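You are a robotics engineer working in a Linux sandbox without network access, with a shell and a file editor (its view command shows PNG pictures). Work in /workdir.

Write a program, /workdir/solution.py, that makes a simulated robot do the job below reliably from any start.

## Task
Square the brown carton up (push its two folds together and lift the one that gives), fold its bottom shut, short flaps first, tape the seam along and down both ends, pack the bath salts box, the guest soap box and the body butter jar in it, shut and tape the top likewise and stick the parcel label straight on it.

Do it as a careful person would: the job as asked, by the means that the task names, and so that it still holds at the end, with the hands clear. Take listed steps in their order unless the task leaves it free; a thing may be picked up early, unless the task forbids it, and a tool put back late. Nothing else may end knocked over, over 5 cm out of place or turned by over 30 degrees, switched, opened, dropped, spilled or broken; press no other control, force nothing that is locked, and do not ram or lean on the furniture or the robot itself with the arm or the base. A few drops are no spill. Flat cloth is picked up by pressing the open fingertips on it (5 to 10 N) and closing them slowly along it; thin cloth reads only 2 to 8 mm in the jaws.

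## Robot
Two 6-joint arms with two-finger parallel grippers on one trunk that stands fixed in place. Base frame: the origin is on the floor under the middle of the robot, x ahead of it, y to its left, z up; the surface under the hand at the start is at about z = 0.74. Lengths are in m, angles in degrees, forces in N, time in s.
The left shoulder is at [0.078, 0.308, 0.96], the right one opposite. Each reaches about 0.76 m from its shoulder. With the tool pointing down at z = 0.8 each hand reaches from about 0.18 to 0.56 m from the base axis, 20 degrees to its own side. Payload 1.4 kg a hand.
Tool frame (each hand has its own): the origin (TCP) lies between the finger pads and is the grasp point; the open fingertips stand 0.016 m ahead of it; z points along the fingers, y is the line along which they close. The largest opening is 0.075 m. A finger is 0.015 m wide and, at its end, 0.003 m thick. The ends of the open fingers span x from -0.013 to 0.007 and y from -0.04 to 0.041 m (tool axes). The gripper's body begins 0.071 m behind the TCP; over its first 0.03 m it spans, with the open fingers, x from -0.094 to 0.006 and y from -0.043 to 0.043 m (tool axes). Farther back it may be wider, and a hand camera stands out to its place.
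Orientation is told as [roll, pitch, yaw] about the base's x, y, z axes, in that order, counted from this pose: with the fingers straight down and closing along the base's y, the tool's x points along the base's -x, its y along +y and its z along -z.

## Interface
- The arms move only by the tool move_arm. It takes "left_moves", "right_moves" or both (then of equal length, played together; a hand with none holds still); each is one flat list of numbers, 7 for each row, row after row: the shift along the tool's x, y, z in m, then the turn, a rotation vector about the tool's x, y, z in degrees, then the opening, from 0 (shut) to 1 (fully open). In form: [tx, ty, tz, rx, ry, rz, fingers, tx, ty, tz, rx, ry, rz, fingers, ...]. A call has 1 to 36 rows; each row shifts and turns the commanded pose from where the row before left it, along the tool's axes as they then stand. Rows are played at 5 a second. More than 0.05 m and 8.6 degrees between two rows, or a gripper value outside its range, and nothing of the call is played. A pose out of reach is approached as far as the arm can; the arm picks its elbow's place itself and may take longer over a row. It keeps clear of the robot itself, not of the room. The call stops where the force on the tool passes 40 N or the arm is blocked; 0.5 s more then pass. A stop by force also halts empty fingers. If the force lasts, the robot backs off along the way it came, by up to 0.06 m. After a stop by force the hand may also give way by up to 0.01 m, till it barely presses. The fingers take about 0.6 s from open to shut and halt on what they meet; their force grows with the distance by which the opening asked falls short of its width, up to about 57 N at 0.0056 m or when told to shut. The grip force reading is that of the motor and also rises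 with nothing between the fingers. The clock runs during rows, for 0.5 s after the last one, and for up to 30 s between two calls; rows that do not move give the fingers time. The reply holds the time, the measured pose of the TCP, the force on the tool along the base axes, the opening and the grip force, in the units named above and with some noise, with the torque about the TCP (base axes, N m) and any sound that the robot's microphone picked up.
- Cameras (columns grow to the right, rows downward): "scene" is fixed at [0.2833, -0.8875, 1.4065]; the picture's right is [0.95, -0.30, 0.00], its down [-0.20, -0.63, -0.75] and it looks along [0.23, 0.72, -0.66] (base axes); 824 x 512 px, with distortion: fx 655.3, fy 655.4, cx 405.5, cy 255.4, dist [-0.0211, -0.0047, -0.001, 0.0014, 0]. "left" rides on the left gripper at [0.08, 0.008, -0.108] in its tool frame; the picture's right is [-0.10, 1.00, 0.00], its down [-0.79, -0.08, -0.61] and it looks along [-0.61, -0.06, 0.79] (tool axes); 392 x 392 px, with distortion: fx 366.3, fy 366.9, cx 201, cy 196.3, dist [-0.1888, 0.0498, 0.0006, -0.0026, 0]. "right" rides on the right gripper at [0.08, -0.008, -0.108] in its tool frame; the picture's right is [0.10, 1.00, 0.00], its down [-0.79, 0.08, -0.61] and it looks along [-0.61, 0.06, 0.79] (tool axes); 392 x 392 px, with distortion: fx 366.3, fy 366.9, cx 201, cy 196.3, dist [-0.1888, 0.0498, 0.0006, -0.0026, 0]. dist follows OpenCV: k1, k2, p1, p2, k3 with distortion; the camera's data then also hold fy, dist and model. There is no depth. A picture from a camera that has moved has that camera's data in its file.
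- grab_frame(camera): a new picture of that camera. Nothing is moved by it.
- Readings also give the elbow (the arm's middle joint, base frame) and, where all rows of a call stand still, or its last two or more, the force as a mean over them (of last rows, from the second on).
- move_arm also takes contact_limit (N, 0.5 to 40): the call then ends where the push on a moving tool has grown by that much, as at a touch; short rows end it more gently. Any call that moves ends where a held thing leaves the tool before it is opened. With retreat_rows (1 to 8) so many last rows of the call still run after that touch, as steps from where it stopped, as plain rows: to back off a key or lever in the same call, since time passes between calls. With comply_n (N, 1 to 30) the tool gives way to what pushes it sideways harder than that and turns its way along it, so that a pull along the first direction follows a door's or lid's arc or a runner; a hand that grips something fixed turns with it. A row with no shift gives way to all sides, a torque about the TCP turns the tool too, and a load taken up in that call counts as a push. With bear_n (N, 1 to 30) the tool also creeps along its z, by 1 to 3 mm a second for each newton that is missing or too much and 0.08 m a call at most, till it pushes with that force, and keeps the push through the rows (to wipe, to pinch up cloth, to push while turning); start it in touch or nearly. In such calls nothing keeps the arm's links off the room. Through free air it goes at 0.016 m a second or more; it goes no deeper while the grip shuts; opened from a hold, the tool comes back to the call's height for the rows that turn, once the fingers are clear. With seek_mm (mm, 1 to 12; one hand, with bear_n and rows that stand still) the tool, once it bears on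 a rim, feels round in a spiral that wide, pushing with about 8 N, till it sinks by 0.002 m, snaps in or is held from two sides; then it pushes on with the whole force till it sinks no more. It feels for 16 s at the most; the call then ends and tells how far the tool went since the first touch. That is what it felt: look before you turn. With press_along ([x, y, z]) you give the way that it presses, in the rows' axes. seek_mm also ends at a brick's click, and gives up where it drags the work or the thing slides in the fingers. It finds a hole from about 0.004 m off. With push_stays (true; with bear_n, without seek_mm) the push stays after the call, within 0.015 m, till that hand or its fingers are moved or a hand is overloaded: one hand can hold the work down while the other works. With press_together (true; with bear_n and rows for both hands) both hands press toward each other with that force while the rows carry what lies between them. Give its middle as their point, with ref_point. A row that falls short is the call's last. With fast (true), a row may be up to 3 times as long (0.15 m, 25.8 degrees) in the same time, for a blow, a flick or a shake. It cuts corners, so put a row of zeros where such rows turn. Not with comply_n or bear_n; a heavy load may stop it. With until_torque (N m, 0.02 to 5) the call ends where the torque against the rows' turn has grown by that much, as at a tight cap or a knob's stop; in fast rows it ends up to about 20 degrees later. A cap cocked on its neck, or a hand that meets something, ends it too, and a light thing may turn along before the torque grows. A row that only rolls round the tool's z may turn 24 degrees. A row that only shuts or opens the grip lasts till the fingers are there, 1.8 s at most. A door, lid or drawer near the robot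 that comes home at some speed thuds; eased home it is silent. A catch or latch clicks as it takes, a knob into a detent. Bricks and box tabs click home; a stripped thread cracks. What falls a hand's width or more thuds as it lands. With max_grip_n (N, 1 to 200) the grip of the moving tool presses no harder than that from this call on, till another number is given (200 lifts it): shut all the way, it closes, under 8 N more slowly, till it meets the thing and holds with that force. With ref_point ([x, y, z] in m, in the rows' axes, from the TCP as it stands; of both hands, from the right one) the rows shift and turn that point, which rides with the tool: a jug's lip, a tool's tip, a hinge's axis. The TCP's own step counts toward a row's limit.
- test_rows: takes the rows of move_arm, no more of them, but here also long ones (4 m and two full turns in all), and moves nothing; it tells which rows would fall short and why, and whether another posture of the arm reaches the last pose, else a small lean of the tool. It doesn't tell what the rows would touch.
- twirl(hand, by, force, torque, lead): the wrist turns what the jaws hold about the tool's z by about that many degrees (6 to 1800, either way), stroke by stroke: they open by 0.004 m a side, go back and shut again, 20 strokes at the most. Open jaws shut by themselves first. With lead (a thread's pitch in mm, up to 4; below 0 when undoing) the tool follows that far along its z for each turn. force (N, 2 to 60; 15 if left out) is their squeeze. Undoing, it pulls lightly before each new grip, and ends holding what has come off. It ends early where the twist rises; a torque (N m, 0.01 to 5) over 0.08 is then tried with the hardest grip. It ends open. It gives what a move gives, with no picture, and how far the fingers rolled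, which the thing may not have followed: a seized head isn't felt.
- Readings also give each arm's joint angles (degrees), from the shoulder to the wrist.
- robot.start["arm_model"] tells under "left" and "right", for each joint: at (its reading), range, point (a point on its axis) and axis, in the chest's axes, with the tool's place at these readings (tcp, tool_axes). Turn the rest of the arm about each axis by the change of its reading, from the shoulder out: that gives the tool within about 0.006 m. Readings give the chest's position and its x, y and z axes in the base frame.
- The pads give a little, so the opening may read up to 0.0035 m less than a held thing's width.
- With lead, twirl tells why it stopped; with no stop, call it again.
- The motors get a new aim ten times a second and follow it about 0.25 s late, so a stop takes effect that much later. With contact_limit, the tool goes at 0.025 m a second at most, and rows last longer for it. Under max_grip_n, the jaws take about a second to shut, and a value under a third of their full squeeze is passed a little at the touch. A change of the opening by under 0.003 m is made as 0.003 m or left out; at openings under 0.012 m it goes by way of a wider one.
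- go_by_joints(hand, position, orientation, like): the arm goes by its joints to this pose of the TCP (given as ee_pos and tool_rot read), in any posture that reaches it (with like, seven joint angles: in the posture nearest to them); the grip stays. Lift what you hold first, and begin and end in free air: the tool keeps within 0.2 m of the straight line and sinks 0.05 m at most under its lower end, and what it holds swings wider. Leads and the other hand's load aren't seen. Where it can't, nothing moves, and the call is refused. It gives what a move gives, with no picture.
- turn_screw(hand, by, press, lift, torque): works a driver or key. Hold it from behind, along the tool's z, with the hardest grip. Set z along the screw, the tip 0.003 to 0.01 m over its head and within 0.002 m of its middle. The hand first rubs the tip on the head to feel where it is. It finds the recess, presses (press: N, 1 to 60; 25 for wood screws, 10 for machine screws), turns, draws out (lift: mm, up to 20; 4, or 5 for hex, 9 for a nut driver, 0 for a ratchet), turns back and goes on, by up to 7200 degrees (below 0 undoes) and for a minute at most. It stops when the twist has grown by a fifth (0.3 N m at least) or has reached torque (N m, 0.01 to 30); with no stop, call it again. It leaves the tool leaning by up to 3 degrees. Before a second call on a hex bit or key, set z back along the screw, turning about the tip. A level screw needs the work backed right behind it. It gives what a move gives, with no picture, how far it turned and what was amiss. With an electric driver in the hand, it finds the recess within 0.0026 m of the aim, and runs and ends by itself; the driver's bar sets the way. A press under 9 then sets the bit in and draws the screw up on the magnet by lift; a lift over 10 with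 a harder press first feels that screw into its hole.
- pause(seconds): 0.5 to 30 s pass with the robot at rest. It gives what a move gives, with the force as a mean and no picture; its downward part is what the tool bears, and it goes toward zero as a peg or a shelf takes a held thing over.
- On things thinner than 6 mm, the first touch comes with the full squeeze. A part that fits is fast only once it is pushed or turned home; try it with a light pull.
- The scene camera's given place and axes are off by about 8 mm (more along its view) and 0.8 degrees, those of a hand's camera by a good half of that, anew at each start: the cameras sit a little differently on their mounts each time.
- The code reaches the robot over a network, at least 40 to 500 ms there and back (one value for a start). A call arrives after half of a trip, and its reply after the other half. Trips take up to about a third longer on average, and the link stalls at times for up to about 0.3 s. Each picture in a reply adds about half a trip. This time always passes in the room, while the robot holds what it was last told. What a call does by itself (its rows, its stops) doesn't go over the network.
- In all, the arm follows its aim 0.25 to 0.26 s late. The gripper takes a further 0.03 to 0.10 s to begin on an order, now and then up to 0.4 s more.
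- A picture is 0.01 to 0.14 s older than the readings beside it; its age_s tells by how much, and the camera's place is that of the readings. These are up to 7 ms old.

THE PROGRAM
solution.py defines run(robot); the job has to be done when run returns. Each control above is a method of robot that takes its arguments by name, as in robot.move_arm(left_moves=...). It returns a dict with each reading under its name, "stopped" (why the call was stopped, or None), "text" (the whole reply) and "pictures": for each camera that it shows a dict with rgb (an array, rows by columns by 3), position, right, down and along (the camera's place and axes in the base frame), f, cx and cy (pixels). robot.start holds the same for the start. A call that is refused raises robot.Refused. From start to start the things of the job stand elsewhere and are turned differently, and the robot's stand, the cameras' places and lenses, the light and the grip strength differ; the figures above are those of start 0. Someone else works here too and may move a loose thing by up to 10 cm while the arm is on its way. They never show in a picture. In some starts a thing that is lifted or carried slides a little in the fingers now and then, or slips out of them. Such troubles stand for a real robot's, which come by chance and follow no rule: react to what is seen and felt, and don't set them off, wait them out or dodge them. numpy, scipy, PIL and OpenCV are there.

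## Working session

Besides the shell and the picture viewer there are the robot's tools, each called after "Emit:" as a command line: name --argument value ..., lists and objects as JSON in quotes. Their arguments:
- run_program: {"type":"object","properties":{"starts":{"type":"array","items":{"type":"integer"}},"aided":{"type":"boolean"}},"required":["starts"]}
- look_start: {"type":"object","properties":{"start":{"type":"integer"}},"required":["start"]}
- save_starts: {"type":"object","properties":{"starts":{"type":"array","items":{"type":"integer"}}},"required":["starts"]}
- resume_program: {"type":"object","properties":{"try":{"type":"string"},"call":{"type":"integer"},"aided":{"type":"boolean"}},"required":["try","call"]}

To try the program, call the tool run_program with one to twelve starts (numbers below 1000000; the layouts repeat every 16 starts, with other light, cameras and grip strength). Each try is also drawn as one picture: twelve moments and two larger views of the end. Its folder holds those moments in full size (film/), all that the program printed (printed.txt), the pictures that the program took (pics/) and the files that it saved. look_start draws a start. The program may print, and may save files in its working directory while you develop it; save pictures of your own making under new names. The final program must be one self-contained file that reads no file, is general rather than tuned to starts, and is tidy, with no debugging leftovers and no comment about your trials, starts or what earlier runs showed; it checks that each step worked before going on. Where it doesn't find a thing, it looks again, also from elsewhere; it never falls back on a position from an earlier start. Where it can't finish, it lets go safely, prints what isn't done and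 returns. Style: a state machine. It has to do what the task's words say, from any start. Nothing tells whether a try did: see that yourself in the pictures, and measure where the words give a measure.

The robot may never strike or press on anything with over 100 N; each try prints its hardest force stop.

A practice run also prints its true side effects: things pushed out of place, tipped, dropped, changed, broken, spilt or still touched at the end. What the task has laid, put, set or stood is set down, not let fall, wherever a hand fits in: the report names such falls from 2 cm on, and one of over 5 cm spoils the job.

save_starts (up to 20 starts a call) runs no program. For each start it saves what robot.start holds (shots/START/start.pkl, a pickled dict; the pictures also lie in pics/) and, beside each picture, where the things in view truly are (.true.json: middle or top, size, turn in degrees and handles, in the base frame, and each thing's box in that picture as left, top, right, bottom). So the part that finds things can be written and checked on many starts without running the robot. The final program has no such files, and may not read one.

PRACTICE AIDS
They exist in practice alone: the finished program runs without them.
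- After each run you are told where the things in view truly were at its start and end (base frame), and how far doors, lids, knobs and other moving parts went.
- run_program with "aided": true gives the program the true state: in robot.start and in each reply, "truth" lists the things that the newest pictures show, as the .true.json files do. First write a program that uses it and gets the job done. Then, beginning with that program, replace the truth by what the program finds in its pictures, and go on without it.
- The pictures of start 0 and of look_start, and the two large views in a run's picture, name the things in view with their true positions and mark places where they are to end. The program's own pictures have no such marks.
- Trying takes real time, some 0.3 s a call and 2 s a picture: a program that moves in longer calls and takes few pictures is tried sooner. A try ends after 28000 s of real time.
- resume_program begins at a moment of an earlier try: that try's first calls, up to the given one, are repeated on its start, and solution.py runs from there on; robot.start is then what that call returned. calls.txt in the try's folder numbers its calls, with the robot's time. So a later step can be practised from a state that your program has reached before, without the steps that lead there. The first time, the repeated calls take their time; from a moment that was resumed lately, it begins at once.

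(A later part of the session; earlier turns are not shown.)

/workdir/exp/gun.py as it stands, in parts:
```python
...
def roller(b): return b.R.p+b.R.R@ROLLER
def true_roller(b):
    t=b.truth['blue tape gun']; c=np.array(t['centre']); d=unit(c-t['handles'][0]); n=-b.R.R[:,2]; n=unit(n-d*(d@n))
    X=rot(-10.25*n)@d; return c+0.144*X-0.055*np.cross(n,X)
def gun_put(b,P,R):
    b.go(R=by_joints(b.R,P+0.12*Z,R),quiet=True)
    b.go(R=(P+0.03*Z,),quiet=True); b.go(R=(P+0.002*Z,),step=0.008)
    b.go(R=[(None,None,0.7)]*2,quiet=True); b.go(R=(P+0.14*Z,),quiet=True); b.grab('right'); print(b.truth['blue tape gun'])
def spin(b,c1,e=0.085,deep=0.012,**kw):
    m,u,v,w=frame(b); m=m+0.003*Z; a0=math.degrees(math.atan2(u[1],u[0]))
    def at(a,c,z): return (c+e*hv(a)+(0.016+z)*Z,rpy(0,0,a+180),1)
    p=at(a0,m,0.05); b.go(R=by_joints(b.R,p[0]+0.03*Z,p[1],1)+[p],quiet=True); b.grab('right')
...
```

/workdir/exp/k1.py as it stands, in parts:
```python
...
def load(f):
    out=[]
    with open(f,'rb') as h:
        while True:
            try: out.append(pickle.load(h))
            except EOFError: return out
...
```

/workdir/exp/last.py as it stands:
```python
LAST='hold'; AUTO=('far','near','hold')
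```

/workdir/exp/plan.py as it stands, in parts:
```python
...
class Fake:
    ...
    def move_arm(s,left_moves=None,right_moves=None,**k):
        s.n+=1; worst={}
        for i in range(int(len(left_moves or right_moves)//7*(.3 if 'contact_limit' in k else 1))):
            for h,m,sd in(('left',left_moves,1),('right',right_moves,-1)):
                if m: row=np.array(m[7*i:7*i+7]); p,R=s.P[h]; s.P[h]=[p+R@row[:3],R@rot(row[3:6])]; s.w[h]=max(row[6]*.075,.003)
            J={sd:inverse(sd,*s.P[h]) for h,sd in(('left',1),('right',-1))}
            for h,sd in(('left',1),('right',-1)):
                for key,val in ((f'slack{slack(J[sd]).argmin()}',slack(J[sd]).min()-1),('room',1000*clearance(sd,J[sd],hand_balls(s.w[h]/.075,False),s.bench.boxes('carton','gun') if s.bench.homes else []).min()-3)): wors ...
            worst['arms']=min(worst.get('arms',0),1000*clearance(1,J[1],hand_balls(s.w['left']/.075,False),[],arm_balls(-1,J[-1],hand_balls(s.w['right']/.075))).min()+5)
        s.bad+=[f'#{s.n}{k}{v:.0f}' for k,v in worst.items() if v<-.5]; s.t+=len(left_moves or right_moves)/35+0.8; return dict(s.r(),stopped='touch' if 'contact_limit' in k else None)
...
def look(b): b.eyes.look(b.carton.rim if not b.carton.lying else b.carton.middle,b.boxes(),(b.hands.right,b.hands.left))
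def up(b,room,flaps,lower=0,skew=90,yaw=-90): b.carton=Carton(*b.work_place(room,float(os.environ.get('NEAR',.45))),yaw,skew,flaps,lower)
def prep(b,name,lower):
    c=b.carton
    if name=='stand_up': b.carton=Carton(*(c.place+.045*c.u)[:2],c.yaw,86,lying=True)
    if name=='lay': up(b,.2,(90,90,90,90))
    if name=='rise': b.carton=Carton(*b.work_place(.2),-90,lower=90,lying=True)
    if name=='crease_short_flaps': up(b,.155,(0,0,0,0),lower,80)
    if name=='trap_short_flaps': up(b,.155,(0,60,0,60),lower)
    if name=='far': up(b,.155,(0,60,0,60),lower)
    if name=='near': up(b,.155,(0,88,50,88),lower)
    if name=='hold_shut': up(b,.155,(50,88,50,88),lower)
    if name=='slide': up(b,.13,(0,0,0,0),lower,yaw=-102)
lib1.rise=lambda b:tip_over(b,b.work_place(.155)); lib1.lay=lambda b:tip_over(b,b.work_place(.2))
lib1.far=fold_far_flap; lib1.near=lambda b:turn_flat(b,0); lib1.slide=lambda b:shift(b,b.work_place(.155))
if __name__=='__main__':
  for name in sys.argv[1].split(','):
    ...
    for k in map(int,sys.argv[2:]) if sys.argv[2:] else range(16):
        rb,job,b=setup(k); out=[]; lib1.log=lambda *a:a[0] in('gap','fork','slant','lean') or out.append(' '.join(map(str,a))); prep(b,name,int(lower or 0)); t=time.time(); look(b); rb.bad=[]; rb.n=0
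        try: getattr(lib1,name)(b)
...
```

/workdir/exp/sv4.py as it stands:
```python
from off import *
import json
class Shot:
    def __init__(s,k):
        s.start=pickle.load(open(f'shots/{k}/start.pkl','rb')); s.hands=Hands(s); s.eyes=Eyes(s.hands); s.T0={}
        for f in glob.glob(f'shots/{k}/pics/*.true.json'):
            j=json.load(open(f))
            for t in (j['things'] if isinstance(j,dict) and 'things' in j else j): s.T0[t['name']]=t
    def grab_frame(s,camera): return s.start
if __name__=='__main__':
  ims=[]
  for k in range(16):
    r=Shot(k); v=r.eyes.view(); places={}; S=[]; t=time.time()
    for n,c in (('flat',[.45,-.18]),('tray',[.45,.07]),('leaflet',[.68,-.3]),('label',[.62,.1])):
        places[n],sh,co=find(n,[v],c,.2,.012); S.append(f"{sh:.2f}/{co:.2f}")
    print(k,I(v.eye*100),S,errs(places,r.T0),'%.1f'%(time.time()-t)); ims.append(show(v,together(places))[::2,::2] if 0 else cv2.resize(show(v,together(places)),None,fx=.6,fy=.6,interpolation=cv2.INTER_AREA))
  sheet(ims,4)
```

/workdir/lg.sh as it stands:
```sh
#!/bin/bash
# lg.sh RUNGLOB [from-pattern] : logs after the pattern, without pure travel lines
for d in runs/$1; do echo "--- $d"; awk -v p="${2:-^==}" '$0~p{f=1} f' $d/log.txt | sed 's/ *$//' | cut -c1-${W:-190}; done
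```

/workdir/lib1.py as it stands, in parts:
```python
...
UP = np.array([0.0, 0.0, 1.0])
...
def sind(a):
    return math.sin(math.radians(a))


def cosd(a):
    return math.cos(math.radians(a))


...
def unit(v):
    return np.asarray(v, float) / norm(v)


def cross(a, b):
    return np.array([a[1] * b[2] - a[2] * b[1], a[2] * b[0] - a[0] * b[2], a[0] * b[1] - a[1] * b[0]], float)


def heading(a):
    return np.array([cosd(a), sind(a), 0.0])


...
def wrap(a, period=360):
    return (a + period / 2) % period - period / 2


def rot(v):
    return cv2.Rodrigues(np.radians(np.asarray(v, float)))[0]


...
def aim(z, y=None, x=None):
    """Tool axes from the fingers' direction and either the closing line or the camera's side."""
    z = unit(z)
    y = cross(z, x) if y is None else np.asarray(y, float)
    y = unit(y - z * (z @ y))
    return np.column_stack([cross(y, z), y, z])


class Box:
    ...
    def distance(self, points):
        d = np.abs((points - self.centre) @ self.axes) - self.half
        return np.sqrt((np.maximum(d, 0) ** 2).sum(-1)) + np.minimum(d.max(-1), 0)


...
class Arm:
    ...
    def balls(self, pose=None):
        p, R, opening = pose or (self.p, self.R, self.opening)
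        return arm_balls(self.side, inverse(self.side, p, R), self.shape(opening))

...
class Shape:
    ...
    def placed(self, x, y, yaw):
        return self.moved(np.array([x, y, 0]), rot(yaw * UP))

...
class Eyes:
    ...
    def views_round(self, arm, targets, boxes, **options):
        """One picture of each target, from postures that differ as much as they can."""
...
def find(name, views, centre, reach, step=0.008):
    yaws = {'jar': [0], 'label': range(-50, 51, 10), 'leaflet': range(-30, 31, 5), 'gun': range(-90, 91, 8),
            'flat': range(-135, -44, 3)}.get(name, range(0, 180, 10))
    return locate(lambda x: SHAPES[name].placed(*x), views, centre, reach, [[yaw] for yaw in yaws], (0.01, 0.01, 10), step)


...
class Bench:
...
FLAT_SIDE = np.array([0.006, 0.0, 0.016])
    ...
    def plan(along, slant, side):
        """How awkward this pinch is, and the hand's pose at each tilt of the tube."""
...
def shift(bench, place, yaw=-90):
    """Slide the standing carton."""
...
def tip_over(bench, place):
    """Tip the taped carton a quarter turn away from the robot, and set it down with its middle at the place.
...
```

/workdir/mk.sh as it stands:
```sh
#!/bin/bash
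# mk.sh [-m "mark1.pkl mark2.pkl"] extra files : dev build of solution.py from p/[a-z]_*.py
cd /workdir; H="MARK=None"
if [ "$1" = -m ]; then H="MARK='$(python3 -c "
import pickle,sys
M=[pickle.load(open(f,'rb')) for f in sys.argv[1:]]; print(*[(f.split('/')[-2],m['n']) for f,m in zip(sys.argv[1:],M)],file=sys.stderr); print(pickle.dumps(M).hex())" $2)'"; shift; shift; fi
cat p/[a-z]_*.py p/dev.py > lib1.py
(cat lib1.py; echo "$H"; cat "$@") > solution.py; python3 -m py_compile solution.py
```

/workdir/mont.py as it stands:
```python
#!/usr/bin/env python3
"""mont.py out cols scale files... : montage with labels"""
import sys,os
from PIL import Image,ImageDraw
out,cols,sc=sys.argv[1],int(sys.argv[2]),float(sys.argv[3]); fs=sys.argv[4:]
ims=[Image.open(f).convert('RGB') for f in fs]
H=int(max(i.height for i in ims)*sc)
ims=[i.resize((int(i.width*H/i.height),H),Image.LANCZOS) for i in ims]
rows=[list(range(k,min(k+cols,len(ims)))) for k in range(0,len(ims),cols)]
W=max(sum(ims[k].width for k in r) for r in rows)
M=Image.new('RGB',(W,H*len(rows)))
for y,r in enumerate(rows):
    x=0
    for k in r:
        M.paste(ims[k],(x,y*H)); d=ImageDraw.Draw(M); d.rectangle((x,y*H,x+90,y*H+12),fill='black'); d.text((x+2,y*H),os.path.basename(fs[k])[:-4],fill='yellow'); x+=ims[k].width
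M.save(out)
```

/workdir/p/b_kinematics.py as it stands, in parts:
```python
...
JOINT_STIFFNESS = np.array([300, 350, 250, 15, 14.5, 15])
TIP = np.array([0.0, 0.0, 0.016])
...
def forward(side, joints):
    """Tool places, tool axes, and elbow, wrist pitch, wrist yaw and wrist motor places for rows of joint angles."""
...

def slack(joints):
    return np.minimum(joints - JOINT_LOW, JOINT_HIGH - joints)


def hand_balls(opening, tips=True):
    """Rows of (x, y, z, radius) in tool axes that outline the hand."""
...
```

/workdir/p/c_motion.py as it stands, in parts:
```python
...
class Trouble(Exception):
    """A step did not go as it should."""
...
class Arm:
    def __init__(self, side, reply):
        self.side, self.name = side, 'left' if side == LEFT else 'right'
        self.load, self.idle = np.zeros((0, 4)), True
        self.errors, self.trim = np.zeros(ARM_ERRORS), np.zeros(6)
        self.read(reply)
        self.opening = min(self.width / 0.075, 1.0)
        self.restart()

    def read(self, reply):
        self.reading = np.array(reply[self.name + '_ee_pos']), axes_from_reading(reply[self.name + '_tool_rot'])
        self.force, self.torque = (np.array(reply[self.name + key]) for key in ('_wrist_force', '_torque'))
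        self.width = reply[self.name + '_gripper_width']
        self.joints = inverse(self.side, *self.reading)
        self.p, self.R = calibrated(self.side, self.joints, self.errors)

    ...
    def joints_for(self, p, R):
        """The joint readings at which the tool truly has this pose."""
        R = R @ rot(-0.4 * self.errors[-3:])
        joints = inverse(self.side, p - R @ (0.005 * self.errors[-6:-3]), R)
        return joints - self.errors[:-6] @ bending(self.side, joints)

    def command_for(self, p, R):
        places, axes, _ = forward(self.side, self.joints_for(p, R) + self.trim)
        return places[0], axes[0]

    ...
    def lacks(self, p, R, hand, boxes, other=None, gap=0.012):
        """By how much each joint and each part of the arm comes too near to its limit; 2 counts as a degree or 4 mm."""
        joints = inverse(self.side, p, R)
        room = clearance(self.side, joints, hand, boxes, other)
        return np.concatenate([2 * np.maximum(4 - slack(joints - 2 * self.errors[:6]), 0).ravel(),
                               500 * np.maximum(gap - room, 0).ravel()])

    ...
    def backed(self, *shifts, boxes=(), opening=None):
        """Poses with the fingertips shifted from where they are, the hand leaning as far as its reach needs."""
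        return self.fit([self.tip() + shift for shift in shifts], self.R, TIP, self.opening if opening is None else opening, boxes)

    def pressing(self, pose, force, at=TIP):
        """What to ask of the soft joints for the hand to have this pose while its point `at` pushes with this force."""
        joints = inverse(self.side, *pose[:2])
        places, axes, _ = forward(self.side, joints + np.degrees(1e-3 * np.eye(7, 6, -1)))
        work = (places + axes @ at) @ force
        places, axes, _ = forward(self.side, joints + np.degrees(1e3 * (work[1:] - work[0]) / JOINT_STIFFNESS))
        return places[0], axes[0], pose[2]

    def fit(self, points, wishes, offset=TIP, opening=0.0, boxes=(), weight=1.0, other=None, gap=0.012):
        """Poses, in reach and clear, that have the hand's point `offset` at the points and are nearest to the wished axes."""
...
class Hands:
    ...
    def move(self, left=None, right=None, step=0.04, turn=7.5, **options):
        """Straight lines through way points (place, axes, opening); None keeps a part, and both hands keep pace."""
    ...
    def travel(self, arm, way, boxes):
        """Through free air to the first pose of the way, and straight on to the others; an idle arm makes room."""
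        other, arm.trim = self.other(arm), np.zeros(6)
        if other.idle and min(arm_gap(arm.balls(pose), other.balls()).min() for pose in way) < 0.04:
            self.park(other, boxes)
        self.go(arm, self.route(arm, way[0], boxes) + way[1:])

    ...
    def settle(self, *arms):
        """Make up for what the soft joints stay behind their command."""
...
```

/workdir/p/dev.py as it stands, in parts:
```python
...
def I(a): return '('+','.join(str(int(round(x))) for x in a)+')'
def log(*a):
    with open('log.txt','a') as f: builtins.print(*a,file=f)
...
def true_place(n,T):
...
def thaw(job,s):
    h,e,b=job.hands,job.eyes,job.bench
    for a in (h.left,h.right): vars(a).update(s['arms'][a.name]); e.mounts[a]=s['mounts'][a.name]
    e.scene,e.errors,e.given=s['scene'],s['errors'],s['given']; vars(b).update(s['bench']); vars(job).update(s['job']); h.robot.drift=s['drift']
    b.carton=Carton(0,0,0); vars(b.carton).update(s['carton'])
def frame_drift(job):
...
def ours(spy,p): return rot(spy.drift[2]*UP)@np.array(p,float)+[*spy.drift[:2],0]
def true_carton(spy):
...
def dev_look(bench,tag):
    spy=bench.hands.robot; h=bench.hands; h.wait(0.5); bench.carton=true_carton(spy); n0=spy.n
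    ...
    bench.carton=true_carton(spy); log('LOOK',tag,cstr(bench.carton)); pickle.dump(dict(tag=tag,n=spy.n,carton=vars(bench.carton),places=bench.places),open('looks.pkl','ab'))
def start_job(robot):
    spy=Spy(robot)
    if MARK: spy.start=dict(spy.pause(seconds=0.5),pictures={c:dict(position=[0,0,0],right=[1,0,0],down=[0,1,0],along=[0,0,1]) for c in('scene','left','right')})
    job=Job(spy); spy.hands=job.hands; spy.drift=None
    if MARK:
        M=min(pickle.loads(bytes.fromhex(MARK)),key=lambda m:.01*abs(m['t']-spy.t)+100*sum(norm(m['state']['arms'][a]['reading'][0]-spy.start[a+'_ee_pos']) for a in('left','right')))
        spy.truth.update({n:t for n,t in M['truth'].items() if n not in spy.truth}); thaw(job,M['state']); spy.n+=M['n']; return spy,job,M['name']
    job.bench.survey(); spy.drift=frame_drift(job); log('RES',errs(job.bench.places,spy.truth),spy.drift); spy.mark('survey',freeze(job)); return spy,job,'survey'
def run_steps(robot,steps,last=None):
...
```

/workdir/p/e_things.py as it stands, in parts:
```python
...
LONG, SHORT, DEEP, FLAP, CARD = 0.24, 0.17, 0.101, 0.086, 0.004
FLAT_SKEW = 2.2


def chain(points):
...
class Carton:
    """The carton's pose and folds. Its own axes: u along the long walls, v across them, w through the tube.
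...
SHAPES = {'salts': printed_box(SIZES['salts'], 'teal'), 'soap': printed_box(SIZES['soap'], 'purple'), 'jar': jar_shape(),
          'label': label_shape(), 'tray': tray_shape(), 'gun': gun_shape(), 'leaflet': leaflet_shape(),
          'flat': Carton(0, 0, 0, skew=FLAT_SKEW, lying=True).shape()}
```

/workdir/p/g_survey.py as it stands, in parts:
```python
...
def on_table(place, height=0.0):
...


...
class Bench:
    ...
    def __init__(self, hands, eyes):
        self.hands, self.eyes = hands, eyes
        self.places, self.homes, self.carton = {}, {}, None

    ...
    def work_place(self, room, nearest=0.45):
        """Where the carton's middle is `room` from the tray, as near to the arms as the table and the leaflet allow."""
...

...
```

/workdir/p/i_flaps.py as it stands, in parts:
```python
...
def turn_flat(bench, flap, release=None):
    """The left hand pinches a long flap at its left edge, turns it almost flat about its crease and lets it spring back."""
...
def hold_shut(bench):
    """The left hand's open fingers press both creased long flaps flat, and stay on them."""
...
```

```bash
cd /workdir && python3 - <<'E'
s=open('p/c_motion.py').read()
s=s.replace("""        self.load, self.idle = np.zeros((0, 4)), True
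""","""        self.load, self.weight, self.idle = np.zeros((0, 4)), 0.0, True
""")
s=s.replace("""        places, axes, _ = forward(self.side, self.joints_for(p, R) + self.trim)
        return""","""        joints = self.joints_for(p, R) + self.trim
        if self.weight:
            joints = joints + give(self.side, joints, self.weight * UP, self.load[0, :3])
        places, axes, _ = forward(self.side, joints)
        return""")
s=s.replace("""        places, axes, _ = forward(self.side, joints + np.degrees(1e-3 * np.eye(7, 6, -1)))
        work = (places + axes @ at) @ force
        places, axes, _ = forward(self.side, joints + np.degrees(1e3 * (work[1:] - work[0]) / JOINT_STIFFNESS))
""","""        places, axes, _ = forward(self.side, joints + give(self.side, joints, force, at))
""")
open('p/c_motion.py','w').write(s)
s=open('p/b_kinematics.py').read()
s=s.replace("def slack(joints):",'''def give(side, joints, force, at):
    """By how much the soft joints give way to a force on this point of the hand."""
    places, axes, _ = forward(side, joints + np.degrees(1e-3 * np.eye(7, 6, -1)))
    work = (places + axes @ at) @ force
    return np.degrees(1e3 * (work[1:] - work[0]) / JOINT_STIFFNESS)


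def slack(joints):''')
open('p/b_kinematics.py','w').write(s)
s=open('p/g_survey.py').read()
s=s.replace("self.places, self.homes, self.carton = {}, {}, None","self.places, self.homes, self.carton, self.grip = {}, {}, None, None")
open('p/g_survey.py','w').write(s)
E
cat > p/j_tape.py <<'E'
# ---------------------------------------------------------------- taping

GUN_BALLS = np.array([(0.11, 0.015, 0, 0.05), (0.1244, 0.027, 0, 0.06), (0.18, -0.015, 0, 0.03), (*ROLLER, 0.028), (-0.05, 0, 0, 0.022)])
GUN_WEIGHT = 6.0


def gun_grip(backward):
    """The tool's pose in the gun's axes. Only with the camera toward the roller can the wrist hold the gun upright."""
    return np.array([0.04, 0, -0.003]), aim([sind(22), 0, -cosd(22)], x=[1 if backward else -1, 0, 0])


def on_gun(place, grip, height=0.0, opening=0.0):
    """The hand's pose with this grip on the gun as it lies at the place."""
    axes = rot(place[2] * UP)
    return on_table(place, GUN_HEIGHT + height) + axes @ grip[0], axes @ grip[1], opening


def hold_gun(bench, grip):
    bench.grip = grip
    bench.hands.right.load = np.column_stack([(GUN_BALLS[:, :3] - grip[0]) @ grip[1], GUN_BALLS[:, 3]])
    bench.hands.right.weight = GUN_WEIGHT


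def pick_gun(bench, backward):
    hands, right, place, grip = bench.hands, bench.hands.right, bench.places['gun'], gun_grip(backward)
    hands.travel(right, [on_gun(place, grip, height, 0.7) for height in (0.09, 0.05)], bench.boxes())
    hands.settle(right)
    hands.move(right=on_gun(place, grip, 0, 0.7), step=0.015)
    hands.move(right=on_gun(place, grip), max_grip_n=200)
    log('gunwidth', right.width)
    if not 0.011 < right.width < 0.022:
        raise Trouble("the gun's handle is not between the fingers")
    hold_gun(bench, grip)
    del bench.places['gun']
    hands.move(right=on_gun(place, grip, 0.06), step=0.015)


def put_gun(bench, place):
    hands, right, grip = bench.hands, bench.hands.right, bench.grip
    hands.travel(right, [on_gun(place, grip, 0.06)], bench.boxes())
    hands.settle(right)
    hands.move(right=[on_gun(place, grip, height) for height in (0.02, 0.002)], step=0.008)
    right.load, right.weight = right.load[:0], 0.0
    hands.move(right=[on_gun(place, grip)] * 2 + [on_gun(place, grip, 0, 0.7)] * 3 + [on_gun(place, grip, 0.09, 0.7)])
    bench.places['gun'], bench.grip = place, None


def gun_rest(bench):
    """The place next to its own where the gun can be taken with the camera toward the roller."""
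    home, hub = bench.homes['gun'], GUN_BALLS[1, :3]
    middle = on_table(home) + rot(home[2] * UP) @ hub - [0.03, 0, 0]
    places = [np.array([*(middle - rot(yaw * UP) @ hub)[:2], yaw]) for yaw in range(0, 61, 3)]
    return min(places, key=lambda place: 0.1 * abs(place[2] - home[2]) + sum(
        bench.hands.right.lacks(*on_gun(place + [0, 0, -4], gun_grip(True), height)[:2], hand_balls(0.7, False), []).sum()
        for height in (0, 0.09)))


def at_seam(bench, along, height, lean, force=np.zeros(3), aside=0.0):
    """The hand's pose with the gun's roller at this place in the seam's plane, pushing with this force."""
    carton, (p, R) = bench.carton, bench.grip
    axes = aim(-carton.v, x=-sind(lean) * carton.u - cosd(lean) * UP)
    pose = carton.rim + along * carton.u + aside * carton.v + height * UP + axes @ (p - ROLLER), axes @ R, 0.0
    return bench.hands.right.pressing(pose, force, (ROLLER - p) @ R)


def bring_gun(bench):
    bench.hands.travel(bench.hands.right, [at_seam(bench, 0.19, 0.0, 40)], bench.boxes())
    bench.hands.settle(bench.hands.right)


def lay_strip(bench):
    """Roll the tape up the right end, over the edge and along the seam past its middle; there the blade cuts it."""
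    hands, right, carton = bench.hands, bench.hands.right, bench.carton
    end, aside = LONG / 2 + CARD, 0.0

    def roll(along, height, facing, lean, push, gap=0.0):
        normal = sind(facing) * carton.u + cosd(facing) * UP
        off = ROLLER_RADIUS + gap
        return at_seam(bench, along + off * sind(facing), height + off * cosd(facing), lean, -push * normal, aside)

    hands.move(right=[roll(end, -0.06, 90, 45, 0, gap) for gap in (0.04, 0.015)], step=0.02)
    hands.settle(right)
    for step in ((end, -0.06, 90, 45, 5), (end, -0.035, 90, 45, 5), (end, -0.008, 90, 43, 5), (end - 0.002, 0, 45, 36, 5),
                 (end - 0.01, 0.002, 0, 27, 7), (0.08, 0.002, 0, 22, 8), (0.04, 0.002, 0, 20, 8), (0, 0.002, 0, 20, 8), (-0.035, 0.002, 0, 20, 8)):
        hands.move(right=roll(*step), step=0.007, turn=4)
        roller = right.tip((ROLLER - bench.grip[0]) @ bench.grip[1])
        aside -= 0.7 * (roller - carton.rim) @ carton.v
        log('   roller', I((roller - carton.rim) @ carton.axes * 1000), true_roller(bench), 'aside %.3f' % aside)
    hands.move(right=[roll(-0.04, 0.002, 0, 35, 0, 0.012), roll(-0.05, 0.002, 0, 55, 0, 0.035), roll(-0.04, 0.002, 0, 45, 0, 0.1)], step=0.012, turn=5)


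def let_go(bench):
    left = bench.hands.left
    bench.hands.move(left.backed(0.03 * UP - 0.01 * bench.carton.u, 0.09 * UP - 0.05 * bench.carton.u))


def spin(bench, place):
    """Two fingertips on opposite walls, at opposite ends, turn the shut carton a quarter turn clockwise."""
    hands, carton, boxes = bench.hands, bench.carton, bench.boxes('carton')
    left, right, bulk = hands.left, hands.right, carton.bulk()
    crosswise = abs(wrap(carton.yaw, 180)) > 45
    length, width = (LONG / 2, SHORT / 2) if crosswise else (SHORT / 2, LONG / 2)
    start, turn = 90 + wrap(carton.yaw, 90), -90 - wrap(carton.yaw, 90)

    def tip(arm, share, gap, lift=0.0):
        middle, yaw = carton.rim + share * (on_table(place) - carton.place), start + share * turn
        point = middle + arm.side * ((length - 0.035) * heading(yaw) + (width + CARD + gap) * heading(yaw + 90))
        body = Box(bulk.centre + middle - carton.rim, rot(share * turn * UP) @ bulk.axes, bulk.half)
        wish, offset = (aim(heading(-35 - 30 * share) - 0.8 * UP, x=-UP), TIP) if arm is left else (aim(-UP, x=heading(yaw + 90)), FLAT_SIDE)
        return arm.fit([point + (lift - 0.028) * UP], wish, offset, boxes=boxes + [body], gap=0.008)[0]

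    for arm in (right, left):
        hands.travel(arm, [tip(arm, 0, 0.035, 0.085), tip(arm, 0, 0.025)], bench.boxes())
    hands.settle(left, right)
    hands.move(*([tip(arm, share, 0) for share in np.linspace(0, 1, 10)] for arm in (left, right)), step=0.012)
    hands.move(*([tip(arm, 1, 0.02), tip(arm, 1, 0.04, 0.085)] for arm in (left, right)), step=0.02)
    bench.carton = Carton(*place, 0 if crosswise else -90, 90, carton.flaps, carton.lower)


E
python3 - <<'E'
s=open('/workdir/p/e_things.py').read()
s=s.replace("FLAT_SKEW = 2.2\n","FLAT_SKEW = 2.2\nROLLER, ROLLER_RADIUS, GUN_HEIGHT = np.array([0.2303, -0.034, 0]), 0.0125, 0.029\n")
open('/workdir/p/e_things.py','w').write(s)
s=open('/workdir/p/dev.py').read()
s=s.replace("def start_job(","""def true_roller(b):
    spy=b.hands.robot
    if not hasattr(spy,'truth'): return ''
    t=spy.truth['blue tape gun']; c=ours(spy,t['centre']); d=unit(c-ours(spy,t['handles'][0])); n=b.hands.right.R@b.grip[1].T@UP; n=unit(n-d*(d@n))
    X=rot(-10.25*n)@d; C=true_carton(spy); ax=np.column_stack([b.carton.u,b.carton.v,UP])
    return 'true'+I((c+0.1418*X-0.051*np.cross(n,X)-C.rim)@ax*1000)+f" lean {math.degrees(math.atan2(-X@ax[:,0],-X[2])):.0f} pitch {math.degrees(math.asin(X@ax[:,1])):.0f} age {spy.n-t['n']}"
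def dev_gun(b):
    spy=b.hands.robot; h=b.hands; v=b.eyes.views_round(h.right,[on_table(b.places['gun'],.03)+.09*heading(b.places['gun'][2])],b.boxes(),distances=(0.3,0.42),lowest=55)
    old=b.places['gun']; p,*q=find('gun',v,old,.1); t=true_place('gun',spy.truth); t=np.array([*ours(spy,[*t[:2],0])[:2],t[2]+spy.drift[2]]); log('GUN',I(p*[1000,1000,1]),'moved',I((p-old)*[1000,1000,1]),'err',I((p-t)*[1000,1000,1]),np.round(q,2)); b.places['gun']=p
def start_job(""")
s=s.replace("b.carton=Carton(0,0,0); vars(b.carton)","[vars(a).setdefault('weight',0.) for a in (h.left,h.right)]; b.carton=Carton(0,0,0); vars(b.carton)")
open('/workdir/p/dev.py','w').write(s)
E
cat > exp/st.py <<'E'
def L(f,tag):
    def step(b): f(b); dev_look(b,tag)
    return step
def rest(b): dev_gun(b); pick_gun(b,False); put_gun(b,gun_rest(b))
def arm_up(b):
    dev_gun(b); pick_gun(b,True); bring_gun(b); h=b.hands; v=b.eyes.look(b.carton.rim+.1*b.carton.u+.05*UP,b.boxes(),(h.left,)); log('ARMED',I((h.right.tip((ROLLER-b.grip[0])@b.grip[1])-b.carton.rim)@b.carton.axes*1000),true_roller(b))
    pickle.dump(dict(tag='gun',n=h.robot.n,carton=vars(true_carton(h.robot)),places=b.places),open('looks.pkl','ab'))
def strip(b): hold_shut(b); lay_strip(b); let_go(b)
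def down(b): put_gun(b,gun_rest(b))
def taping(k): return [('armed'+k,arm_up),('strip'+k,strip),('down'+k,L(down,'taped'))]
def flaps(k): return [('short'+k,L(crease_short_flaps,'short')),('far'+k,L(fold_far_flap,'far')),('near'+k,L(lambda b:turn_flat(b,0),'near'))]
def spins(k): return [('spinA'+k,L(lambda b:spin(b,b.work_place(.2)),'spun')),('spinB'+k,L(lambda b:spin(b,b.work_place(.2)),'spun'))]
STEPS=[('square',L(square_up,'lying')),('stand',L(stand_up,'stood')),('shift',L(lambda b:shift(b,b.work_place(.155)),'shift')),*flaps(''),('rest',rest),*taping('1'),*spins('1'),*taping('2'),
  ('lay',L(lambda b:tip_over(b,b.work_place(.2)),'lay')),('rise',L(lambda b:tip_over(b,b.work_place(.155)),'rise'))]
def run(robot): run_steps(robot,STEPS,LAST)
E
python3 - <<'E'
s=open('/workdir/exp/plan.py').read()
s=s.replace("    if name=='slide'","    if name in('tape','spins'): up(b,.155,(45,88,45,88) if name=='tape' else (90,)*4,lower)\n    if name=='slide'")
s=s.replace("if __name__","""def tape(b):
    rb=b.hands.robot; rb.held=.016; pick_gun(b,False); r=gun_rest(b); lib1.log('rest',I((r-b.homes['gun'])*[1000,1000,1]),I(r*[1000,1000,1]),'leaflet %.0f'%(1000*(min(x.distance(SHAPES['gun'].placed(*r).edges[:,0]).min() for x in SHAPES['leaflet'].placed(*b.places['leaflet']).solids))))
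    put_gun(b,r); pick_gun(b,True); bring_gun(b); hold_shut(b); lay_strip(b); let_go(b); put_gun(b,r); pick_gun(b,False); put_gun(b,b.homes['gun'])
def spins(b): spin(b,b.work_place(.2)); spin(b,b.work_place(.2))
lib1.tape=tape; lib1.spins=spins
if __name__""").replace("max(row[6]*.075,.003)","max(row[6]*.075,getattr(s,'held',.003))").replace("'slant','lean')","'slant','lean','gunwidth','   roller')")
open('/workdir/exp/plan.py','w').write(s)
E
echo "LAST='down1'; AUTO=('strip1',)" > exp/last.py; ./mk.sh -m "runs/091_start5/mark_near.pkl" exp/st.py exp/last.py && time python3 -W ignore exp/plan.py tape,tape:90,spins,spins:90 0 4 5 6 9 10 13 2>&1 | tail -40
```

```text
tape
  0 rest (-12,-43,21) (429,-660,21) leaflet 158 4s
  4 rest (-8,-50,25) (362,-555,24) leaflet 165 5s
  5 rest (-8,-48,24) (433,-625,24) leaflet 130 4s
  6 rest (-16,-47,22) (342,-640,15) leaflet 202 6s
  9 rest (-29,-2,1) (358,-685,18) leaflet 113 5s
  10 rest (-8,-48,24) (383,-575,24) leaflet 153 4s
  13 #6rslack2-13 #10rslack2-12 #11rslack2-12 #37rslack2-2 #38rslack2-12 #39rslack2-12 #44rslack2-12 rest (-21,-78,36) (427,-723,12) leaflet 164 4s
tape:90
  0 rest (-12,-43,21) (429,-660,21) leaflet 158 3s
  4 rest (-8,-50,25) (362,-555,24) leaflet 165 3s
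  5 rest (-8,-48,24) (433,-625,24) leaflet 130 4s
  6 rest (-16,-47,22) (342,-640,15) leaflet 202 4s
  9 rest (-29,-2,1) (358,-685,18) leaflet 113 4s
  10 rest (-8,-48,24) (383,-575,24) leaflet 153 4s
  13 #6rslack2-13 #10rslack2-12 #11rslack2-12 #37rslack2-2 #38rslack2-12 #39rslack2-12 #44rslack2-12 rest (-21,-78,36) (427,-723,12) leaflet 164 2s
spins
  0 #7arms-1 2s
  9 #7arms-25 2s
  13 #7arms-32 #8arms-59 #9arms-18 #10arms-19 2s
spins:90
  0 #7lroom-18 #7arms-10 2s
  4 #2lroom-4 #7lroom-22 #7arms-14 2s
  5 #7lroom-18 #7arms-10 2s
  6 #2lroom-4 #7lroom-22 #7arms-14 2s
  9 #2lroom-4 #7lroom-22 #7arms-14 2s
  10 #2lroom-4 #7lroom-22 #7arms-14 2s
  13 #4lroom-1 #8lroom-5 #8arms-22 2s('091_start5', 276)

real	1m18.326s
user	1m14.918s
sys	0m2.585s
```

```bash
cd /workdir && python3 - <<'E'
s=open('p/j_tape.py').read()
a=s.index('def spin(')
s=s[:a]+'''def spin(bench, place):
    """Two fingertips on opposite walls, at opposite ends, turn the shut carton clockwise: half a turn takes two goes."""
    hands, carton, boxes = bench.hands, bench.carton, bench.boxes('carton')
    left, right, bulk = hands.left, hands.right, carton.bulk()
    crosswise = abs(wrap(carton.yaw, 180)) > 55
    length, width = (LONG / 2, SHORT / 2) if crosswise else (SHORT / 2, LONG / 2)
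    start = 90 + wrap(carton.yaw + 90 * crosswise, 180)
    turn = SPIN * crosswise - start

    def tip(arm, share, gap, lift=0.0):
        middle, yaw = carton.rim + share * (on_table(place) - carton.place), start + share * turn
        point = middle + arm.side * ((length - 0.028) * heading(yaw) + (width + CARD + gap) * heading(yaw + 90))
        body = Box(bulk.centre + middle - carton.rim, rot(share * turn * UP) @ bulk.axes, bulk.half)
        if arm is right:
            wish, offset, other = aim(-UP, x=heading(yaw + 90)), FLAT_SIDE, None
        else:
            wish, offset = aim(heading(yaw / 3 - 68) - 0.8 * UP, x=-UP), TIP
            other = right.balls(tip(right, share, gap, lift * share))
        return arm.fit([point + (lift - 0.025) * UP], wish, offset, boxes=boxes + [body], other=other, gap=0.008)[0]

    for arm in (right, left):
        hands.travel(arm, [tip(arm, 0, 0.025, 0.06), tip(arm, 0, 0.018)], bench.boxes())
    hands.settle(left, right)
    hands.move(*([tip(arm, share, 0) for share in np.linspace(0, 1, 10)] for arm in (left, right)), step=0.012)
    hands.move(*([tip(arm, 1, 0.018), tip(arm, 1, 0.03, 0.07)] for arm in (left, right)), step=0.02)
    bench.carton = Carton(*place, wrap(carton.yaw + turn + 60, 180) - 60, 90, carton.flaps, carton.lower)


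SPIN = -15


'''
s=s.replace("""    middle = on_table(home) + rot(home[2] * UP) @ hub - [0.03, 0, 0]
""","""    middle = on_table(home) + rot(home[2] * UP) @ hub
    middle[0] = max(min(middle[0] - 0.02, 0.47), bench.homes['tray'][0] - 0.04)
""")
open('p/j_tape.py','w').write(s)
E
./mk.sh -m "runs/091_start5/mark_near.pkl" exp/st.py exp/last.py && (python3 -W ignore exp/plan.py tape 5 9 13 14 2>&1 | tail -40 & python3 -W ignore exp/plan.py spins,spins:90 0 4 5 6 7 9 10 13 2>&1 | tail -40; wait)
```

```text
tape
  5 rest (-81,-37,18) (360,-614,18) leaflet 181 4s
  9 rest (-27,-2,1) (360,-685,18) leaflet 111 5s
  13 rest (-94,-78,36) (354,-723,12) leaflet 221 5s
  14 rest (-96,-31,15) (357,-668,15) leaflet 198 6s
spins
spins:90
  13 #4lroom-5 2s('091_start5', 276)
```

Emit:
resume_program --try "091_start5" --call 276 --aided true

```text
start 5: the program ran to its end; ended at 488 s after 78 calls; force stops 0; side effects: none; picture: runs/092_start5/film.png
truly, at the start (base frame, m): brown carton middle [0.511, -0.173, 0.742], turned -94.0 degrees; bath salts box middle [0.54, 0.1, 0.763], turned -90.0 degrees; brown carton inside top [0.466, -0.17, 0.828], turned -94.0 degrees; guest soap box middle [0.445, 0.142, 0.759], turned -90.0 degrees; body butter jar middle [0.445, 0.045, 0.764], turned -90.0 degrees; parcel label middle [0.684, 0.07, 0.815], turned -90.0 degrees; brown carton left bottom flap middle [0.424, -0.132, 0.749], turned to 0.0 degrees (shut 90.0, open 0.0); brown carton front bottom flap middle [0.417, -0.166, 0.742], turned to 0.0 degrees (shut 90.0, open 0.0); brown carton back bottom flap middle [0.406, -0.336, 0.752], turned to 0.0 degrees (shut 90.0, open 0.0); brown carton left wall middle [0.513, -0.138, 0.749], turned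 to 2.0 degrees (shut 90.0, open 0.0); brown carton right bottom flap middle [0.408, -0.371, 0.745], turned to -0.0 degrees (shut 90.0, open 0.0); brown carton back wall middle [0.5, -0.342, 0.752], turned to 178.0 degrees (shut 90.0, open 0.0); brown carton right wall middle [0.497, -0.377, 0.745], turned to 2.0 degrees (shut 90.0, open 0.0); brown carton left top flap middle [0.603, -0.144, 0.749], turned to 0.0 degrees (shut 90.0, open 0.0); brown carton front top flap middle [0.605, -0.179, 0.742], turned to 0.0 degrees (shut 90.0, open 0.0); toiletries tray middle [0.49, 0.1, 0.745], turned -90.0 degrees
truly, at the end (base frame, m): brown carton middle [0.414, -0.149, 0.876], turned -82.0 degrees; bath salts box middle [0.54, 0.1, 0.763], turned -90.0 degrees; brown carton inside top [0.5, -0.136, 0.921], turned -82.0 degrees; guest soap box middle [0.445, 0.142, 0.759], turned -90.0 degrees; body butter jar middle [0.445, 0.045, 0.764], turned -90.0 degrees; parcel label middle [0.684, 0.07, 0.815], turned -90.0 degrees; brown carton left bottom flap middle [0.489, -0.057, 0.923], turned to 89.7 degrees (shut 90.0, open 0.0); brown carton front bottom flap middle [0.457, -0.143, 0.927], turned to 89.9 degrees (shut 90.0, open 0.0); brown carton left wall middle [0.482, -0.014, 0.876], turned to 90.7 degrees (shut 90.0, open 0.0); brown carton back bottom flap middle [0.543, -0.127, 0.927], turned to 89.9 degrees (shut 90.0, open 0.0); brown carton right bottom flap middle [0.51, -0.213, 0.923], turned to 89.7 degrees (shut 90.0, open 0.0); brown carton back wall middle [0.585, -0.121, 0.876], turned to 89.3 degrees (shut 90.0, open 0.0); brown carton right wall middle [0.517, -0.256, 0.876], turned to 90.7 degrees (shut 90.0, open 0.0); brown carton left top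 flap middle [0.482, -0.015, 0.787], turned to 1.2 degrees (shut 90.0, open 0.0); brown carton front top flap middle [0.415, -0.149, 0.783], turned to 1.4 degrees (shut 90.0, open 0.0); toiletries tray middle [0.49, 0.1, 0.745], turned -90.0 degrees
truly, parts that move: brown carton left bottom flap turns from 90 (shut) to 0 (open) degrees: 0 at the start, 0 to 93.3 on the way, 89.7 at the end; brown carton front bottom flap turns from 90 (shut) to 0 (open) degrees: 0 at the start, -1.7 to 90.3 on the way, 89.9 at the end; brown carton back bottom flap turns from 90 (shut) to 0 (open) degrees: 0 at the start, -1.4 to 90.3 on the way, 89.9 at the end; brown carton left wall turns from 90 (shut) to 0 (open) degrees: 2 at the start, 2 to 90.9 on the way, 90.7 at the end; brown carton right bottom flap turns from 90 (shut) to 0 (open) degrees: -0 at the start, -0 to 90.5 on the way, 89.7 at the end; brown carton back wall turns from 90 (shut) to 0 (open) degrees: 178 at the start, 89.1 to 178 on the way, 89.3 at the end; brown carton right wall turns from 90 (shut) to 0 (open) degrees: 2 at the start, 2 to 90.9 on the way, 90.7 at the end; brown carton left top flap turns from 90 (shut) to 0 (open) degrees: 0 at the start, 0 to 1.4 on the way, 1.2 at the end
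```

```bash
cd /workdir && ./lg.sh "092*" | head -80
```

```text
--- runs/092_start5
== rest
#278 R(517,-478,1022)e(-2,0,-1)f(0,0,2)w75 legs(483,-160,-90,90)(45,87,43,87) t90 z876
GUN (466,-577,1) moved (0,2,0) err (3,1,0) [0.95 1.  ]
#281 R(507,-576,803)e(-4,0,2)f(0,1,3)w53 legs(483,-160,-90,90)(45,87,43,87) t90 z876
#283 R(511,-576,799)e(-1,0,-2)f(-1,1,2)w53 legs(483,-160,-90,90)(45,87,43,87) t90 z876
#284 R(510,-574,752)e(-2,2,1)f(-1,0,4)w53 legs(483,-160,-90,90)(45,87,43,87) t90 z876
#285 R(512,-576,751)e(0,1,-1)f(-1,0,1)w22 legs(483,-160,-90,90)(45,87,43,87) t90 z876
gunwidth 0.0218
#286 R(519,-579,808)e(6,-2,-3)f(-1,-1,-8)w22 legs(483,-160,-90,90)(45,87,43,87) t90 z876
#287 R(407,-602,810)e(0,1,-2)f(5,-5,-4)w22 legs(483,-160,-90,90)(45,87,43,87) t90 z876
#289 R(407,-603,810)e(0,0,-1)f(0,0,-7)w22 legs(483,-160,-90,90)(45,87,43,87) t90 z876
#290 R(406,-603,758)e(0,-1,5)f(-1,1,-2)w22 legs(483,-160,-90,90)(45,87,43,87) t90 z876
#291 R(409,-607,838)e(3,-4,-3)f(1,0,-2)w53 legs(483,-160,-90,90)(45,87,43,87) t90 z876
MARK rest 291
== armed1
#292 R(381,-621,914)e(0,1,-5)f(1,0,-3)w75 legs(483,-160,-90,90)(45,87,43,87) t90 z876
GUN (365,-619,22) moved (1,0,1) err (4,1,1) [0.81 1.  ]
#295 R(405,-601,841)e(-2,1,0)f(1,1,2)w53 legs(483,-160,-90,90)(45,87,43,87) t90 z876
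#296 R(403,-600,801)e(-4,2,0)f(0,0,2)w53 legs(483,-160,-90,90)(45,87,43,87) t90 z876
#298 R(406,-601,800)e(-1,1,-1)f(1,-2,1)w53 legs(483,-160,-90,90)(45,87,43,87) t90 z876
#299 R(405,-599,750)e(-2,2,-1)f(-1,0,2)w53 legs(483,-160,-90,90)(45,87,43,87) t90 z876
#300 R(408,-602,750)e(0,0,-1)f(0,-3,3)w22 legs(483,-160,-90,90)(45,87,43,87) t90 z876
gunwidth 0.0218
#301 R(411,-604,810)e(3,-2,-1)f(0,-2,-7)w22 legs(483,-160,-90,90)(45,87,43,87) t90 z876
#302 R(502,-494,1047)e(1,0,1)f(4,-4,-4)w22 legs(483,-160,-90,90)(45,87,43,87) t90 z876
#304 R(502,-495,1048)e(0,0,1)f(0,2,-8)w22 legs(483,-160,-90,90)(45,87,43,87) t90 z876
#305 L(376,-53,1229)e(-3,-3,2)f(0,-1,-2)w75 legs(483,-160,-90,90)(45,87,43,87) t90 z876
ARMED (190,1,2) true(194,-5,-1) lean 40 pitch 1 age 0
MARK armed1 308
== strip1
#310 L(480,-82,1005)e(-3,-2,3)f(2,-1,2)w75 legs(483,-160,-90,90)(45,87,43,87) t90 z876
#313 L(484,-81,1006)e(1,-1,4)f(-8,7,-3)w75 legs(483,-160,-90,90)(45,87,43,87) t90 z876
#315 L(481,-79,926)e(12,-23,28)f(2,0,19)w74 legs(483,-160,-90,90)(90,90,90,90) t90 z876
fork -0.0013521640473248553
#317 R(499,-464,973)e(-2,1,0)f(5,-5,-5)w22 legs(483,-160,-90,90)(90,90,90,90) t90 z876
#320 R(501,-466,974)e(0,-1,0)f(4,-6,-5)w22 legs(483,-160,-90,90)(90,90,90,90) t90 z876
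#322 R(500,-445,973)e(5,-12,1)f(2,-8,-5)w22 legs(483,-160,-90,90)(90,90,90,90) t90 z876
   roller (129,-5,-57) true(136,-11,-59) lean 46 pitch -0 age 0 aside 0.004
#324 R(504,-445,997)e(6,-11,0)f(0,-2,-9)w22 legs(483,-160,-90,90)(90,90,90,90) t90 z876
   roller (129,0,-34) true(134,-6,-35) lean 46 pitch -0 age 0 aside 0.004
#326 R(505,-441,1032)e(7,-12,3)f(1,-3,-7)w22 legs(483,-160,-90,90)(90,90,90,90) t90 z876
   roller (128,1,-3) true(136,-2,-6) lean 44 pitch 1 age 0 aside 0.003
#328 R(503,-419,1062)e(4,-2,6)f(0,-1,-9)w22 legs(483,-160,-90,90)(90,90,90,90) t90 z876 heard: rip
   roller (119,-3,11) true(124,-7,11) lean 38 pitch 0 age 0 aside 0.005
#330 R(506,-397,1083)e(6,-3,13)f(0,-2,-6)w22 legs(483,-160,-90,90)(90,90,90,90) t90 z876
   roller (127,6,4) true(134,-1,2) lean 25 pitch 1 age 0 aside 0.001
#332 R(501,-367,1084)e(10,-20,12)f(5,-7,-4)w22 legs(483,-160,-90,90)(90,90,90,90) t90 z876 heard: rip
   roller (128,-1,-13) true(137,-6,-13) lean 13 pitch -0 age 0 aside 0.001
#334 R(499,-339,1086)e(11,-35,14)f(6,-9,-2)w22 legs(483,-159,-90,90)(90,90,90,90) t90 z877 heard: rip
   roller (125,-3,-20) true(136,-9,-19) lean 5 pitch -1 age 0 aside 0.003
#336 R(498,-312,1084)e(9,-47,15)f(1,-13,-3)w22 legs(483,-157,-90,90)(90,90,90,90) t90 z879
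   roller (115,-5,-27) true(136,-13,-27) lean -3 pitch -2 age 0 aside 0.007
#338 R(491,-286,1070)e(0,-54,4)f(-6,-15,-7)w23 legs(475,-150,-94,91)(90,90,90,90) t90 z876
   roller (102,-24,-41) true(133,-24,-40) lean -8 pitch -5 age 0 aside 0.024
#340 R(527,-275,1155)e(2,-1,7)f(0,0,-10)w22 legs(501,-126,-81,91)(90,90,90,90) t90 z876 heard: rip, snap
#342 L(493,-9,1013)e(8,-1,0)f(-3,1,-2)w75 legs(501,-126,-81,91)(90,90,90,90) t90 z876
MARK strip1 342
== down1
#343 R(410,-602,818)e(3,1,6)f(-4,7,-2)w22 legs(501,-126,-81,91)(90,90,90,90) t90 z876
#345 R(407,-603,811)e(0,0,0)f(-2,2,-3)w22 legs(501,-126,-81,91)(90,90,90,90) t90 z876
#346 R(406,-601,754)e(0,2,1)f(0,0,0)w22 legs(501,-126,-81,91)(90,90,90,90) t90 z876
#347 R(407,-607,834)e(1,-4,-7)f(0,0,-2)w53 legs(501,-126,-81,91)(90,90,90,90) t90 z876
#349 R(383,-98,1119)e(1,1,4)f(3,0,1)w75 legs(501,-126,-81,91)(90,90,90,90) t90 z876
#350 L(397,7,1095)e(-1,1,-4)f(10,-2,3)w75 legs(501,-126,-81,91)(90,90,90,90) t90 z876
LOOK taped legs(501,-126,-81,91)(90,90,90,90)
MARK down1 354
```

```bash
cd /workdir && ls runs/092_start5/pics | grep png | tr '\n' ' '; cat crop.py | head -20
```

```text
318_left.png 322_right.png 337_right.png 352_scene.png 353_left.png 355_scene.png 358_scene.png 360_scene.png 362_scene.png 365_scene.png 367_scene.png 369_scene.png 371_scene.png 373_scene.png 375_scene.png 377_scene.png 379_scene.png 381_scene.png 383_scene.png 385_scene.png 387_scene.png 397_scene.png 398_right.png 399_left.png #!/usr/bin/env python3
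"""crop.py cam x,y,z half cols size [slice] : crops round a base-frame point from the last run's pictures"""
import sys; from tools import *
cam=sys.argv[1]; P=np.array(eval(sys.argv[2])); half=float(sys.argv[3]); cols=int(sys.argv[4]); S=int(sys.argv[5])
d=os.environ.get('RUN') or sorted(glob.glob('/workdir/runs/*'))[-1]; fs=sorted(glob.glob(f'{d}/pics/*{cam}.png'),key=lambda f:int(os.path.basename(f).split('_')[0]))
fs=eval('fs['+(sys.argv[6] if len(sys.argv)>6 else '1:')+']'); ims=[]
for f in fs:
    c=load(f); x,y=proj(c,P); r=half*c['f']/((P-c['position'])@c['along'])
    im=Image.fromarray(c['rgb']).crop((int(x-r),int(y-r*.75),int(x+r),int(y+r*.75))).resize((S,int(S*.75)),Image.BICUBIC)
    if cam!='scene': im=im.rotate(180)
    D=ImageDraw.Draw(im); D.rectangle((0,0,26,11),fill='black'); D.text((2,0),os.path.basename(f).split('_')[0],fill='yellow'); ims.append(np.array(im))
while len(ims)%cols: ims.append(ims[0]*0)
save(np.vstack([np.hstack(ims[i:i+cols]) for i in range(0,len(ims),cols)]),os.environ.get('OUT','v/a.png'))
```

```bash
cd /workdir && python3 crop.py scene "(.49,-.27,.92)" .16 4 400 "[6:17]" && OUT=v/b.png python3 crop.py right "(.49,-.2,.92)" .16 1 400 "[2:3]" && ./mont.py v/c.png 3 1 runs/092_start5/pics/{353_left,398_right,399_left}.png
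```

```text
Traceback (most recent call last):
  File "/workdir/crop.py", line 6, in <module>
    fs=eval('fs['+(sys.argv[6] if len(sys.argv)>6 else '1:')+']'); ims=[]
  File "<string>", line 1
    fs[[6:17]]
         ^
SyntaxError: invalid syntax
```

View /workdir/v/a.png

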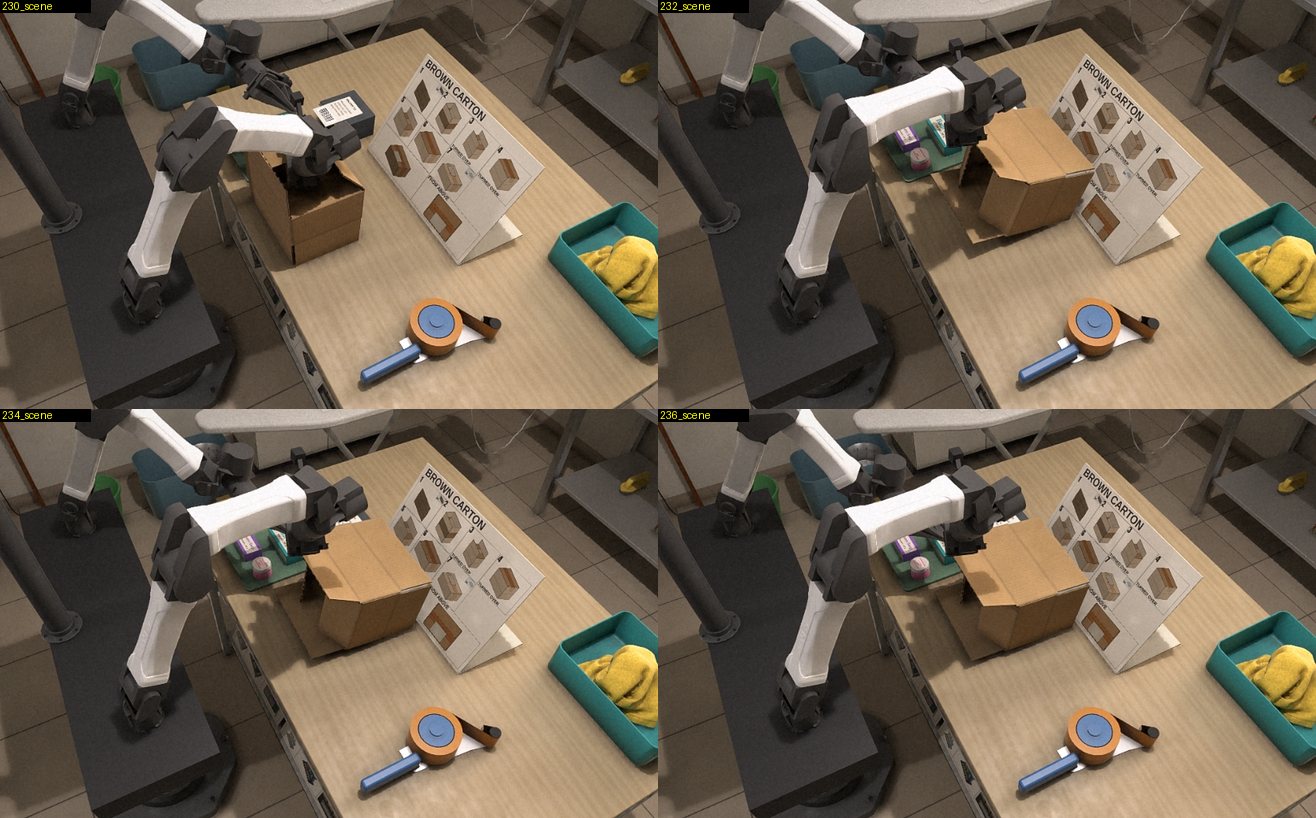

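View /workdir/v/c.png

```text
The path /workdir/v/c.png does not exist. Please provide a valid path.
```

```bash
cd /workdir && python3 crop.py scene "(.49,-.27,.92)" .16 4 330 "6:18" && ./mont.py v/c.png 3 1 runs/092_start5/pics/{353_left,398_right,399_left}.png
```

```text
(no output)
```

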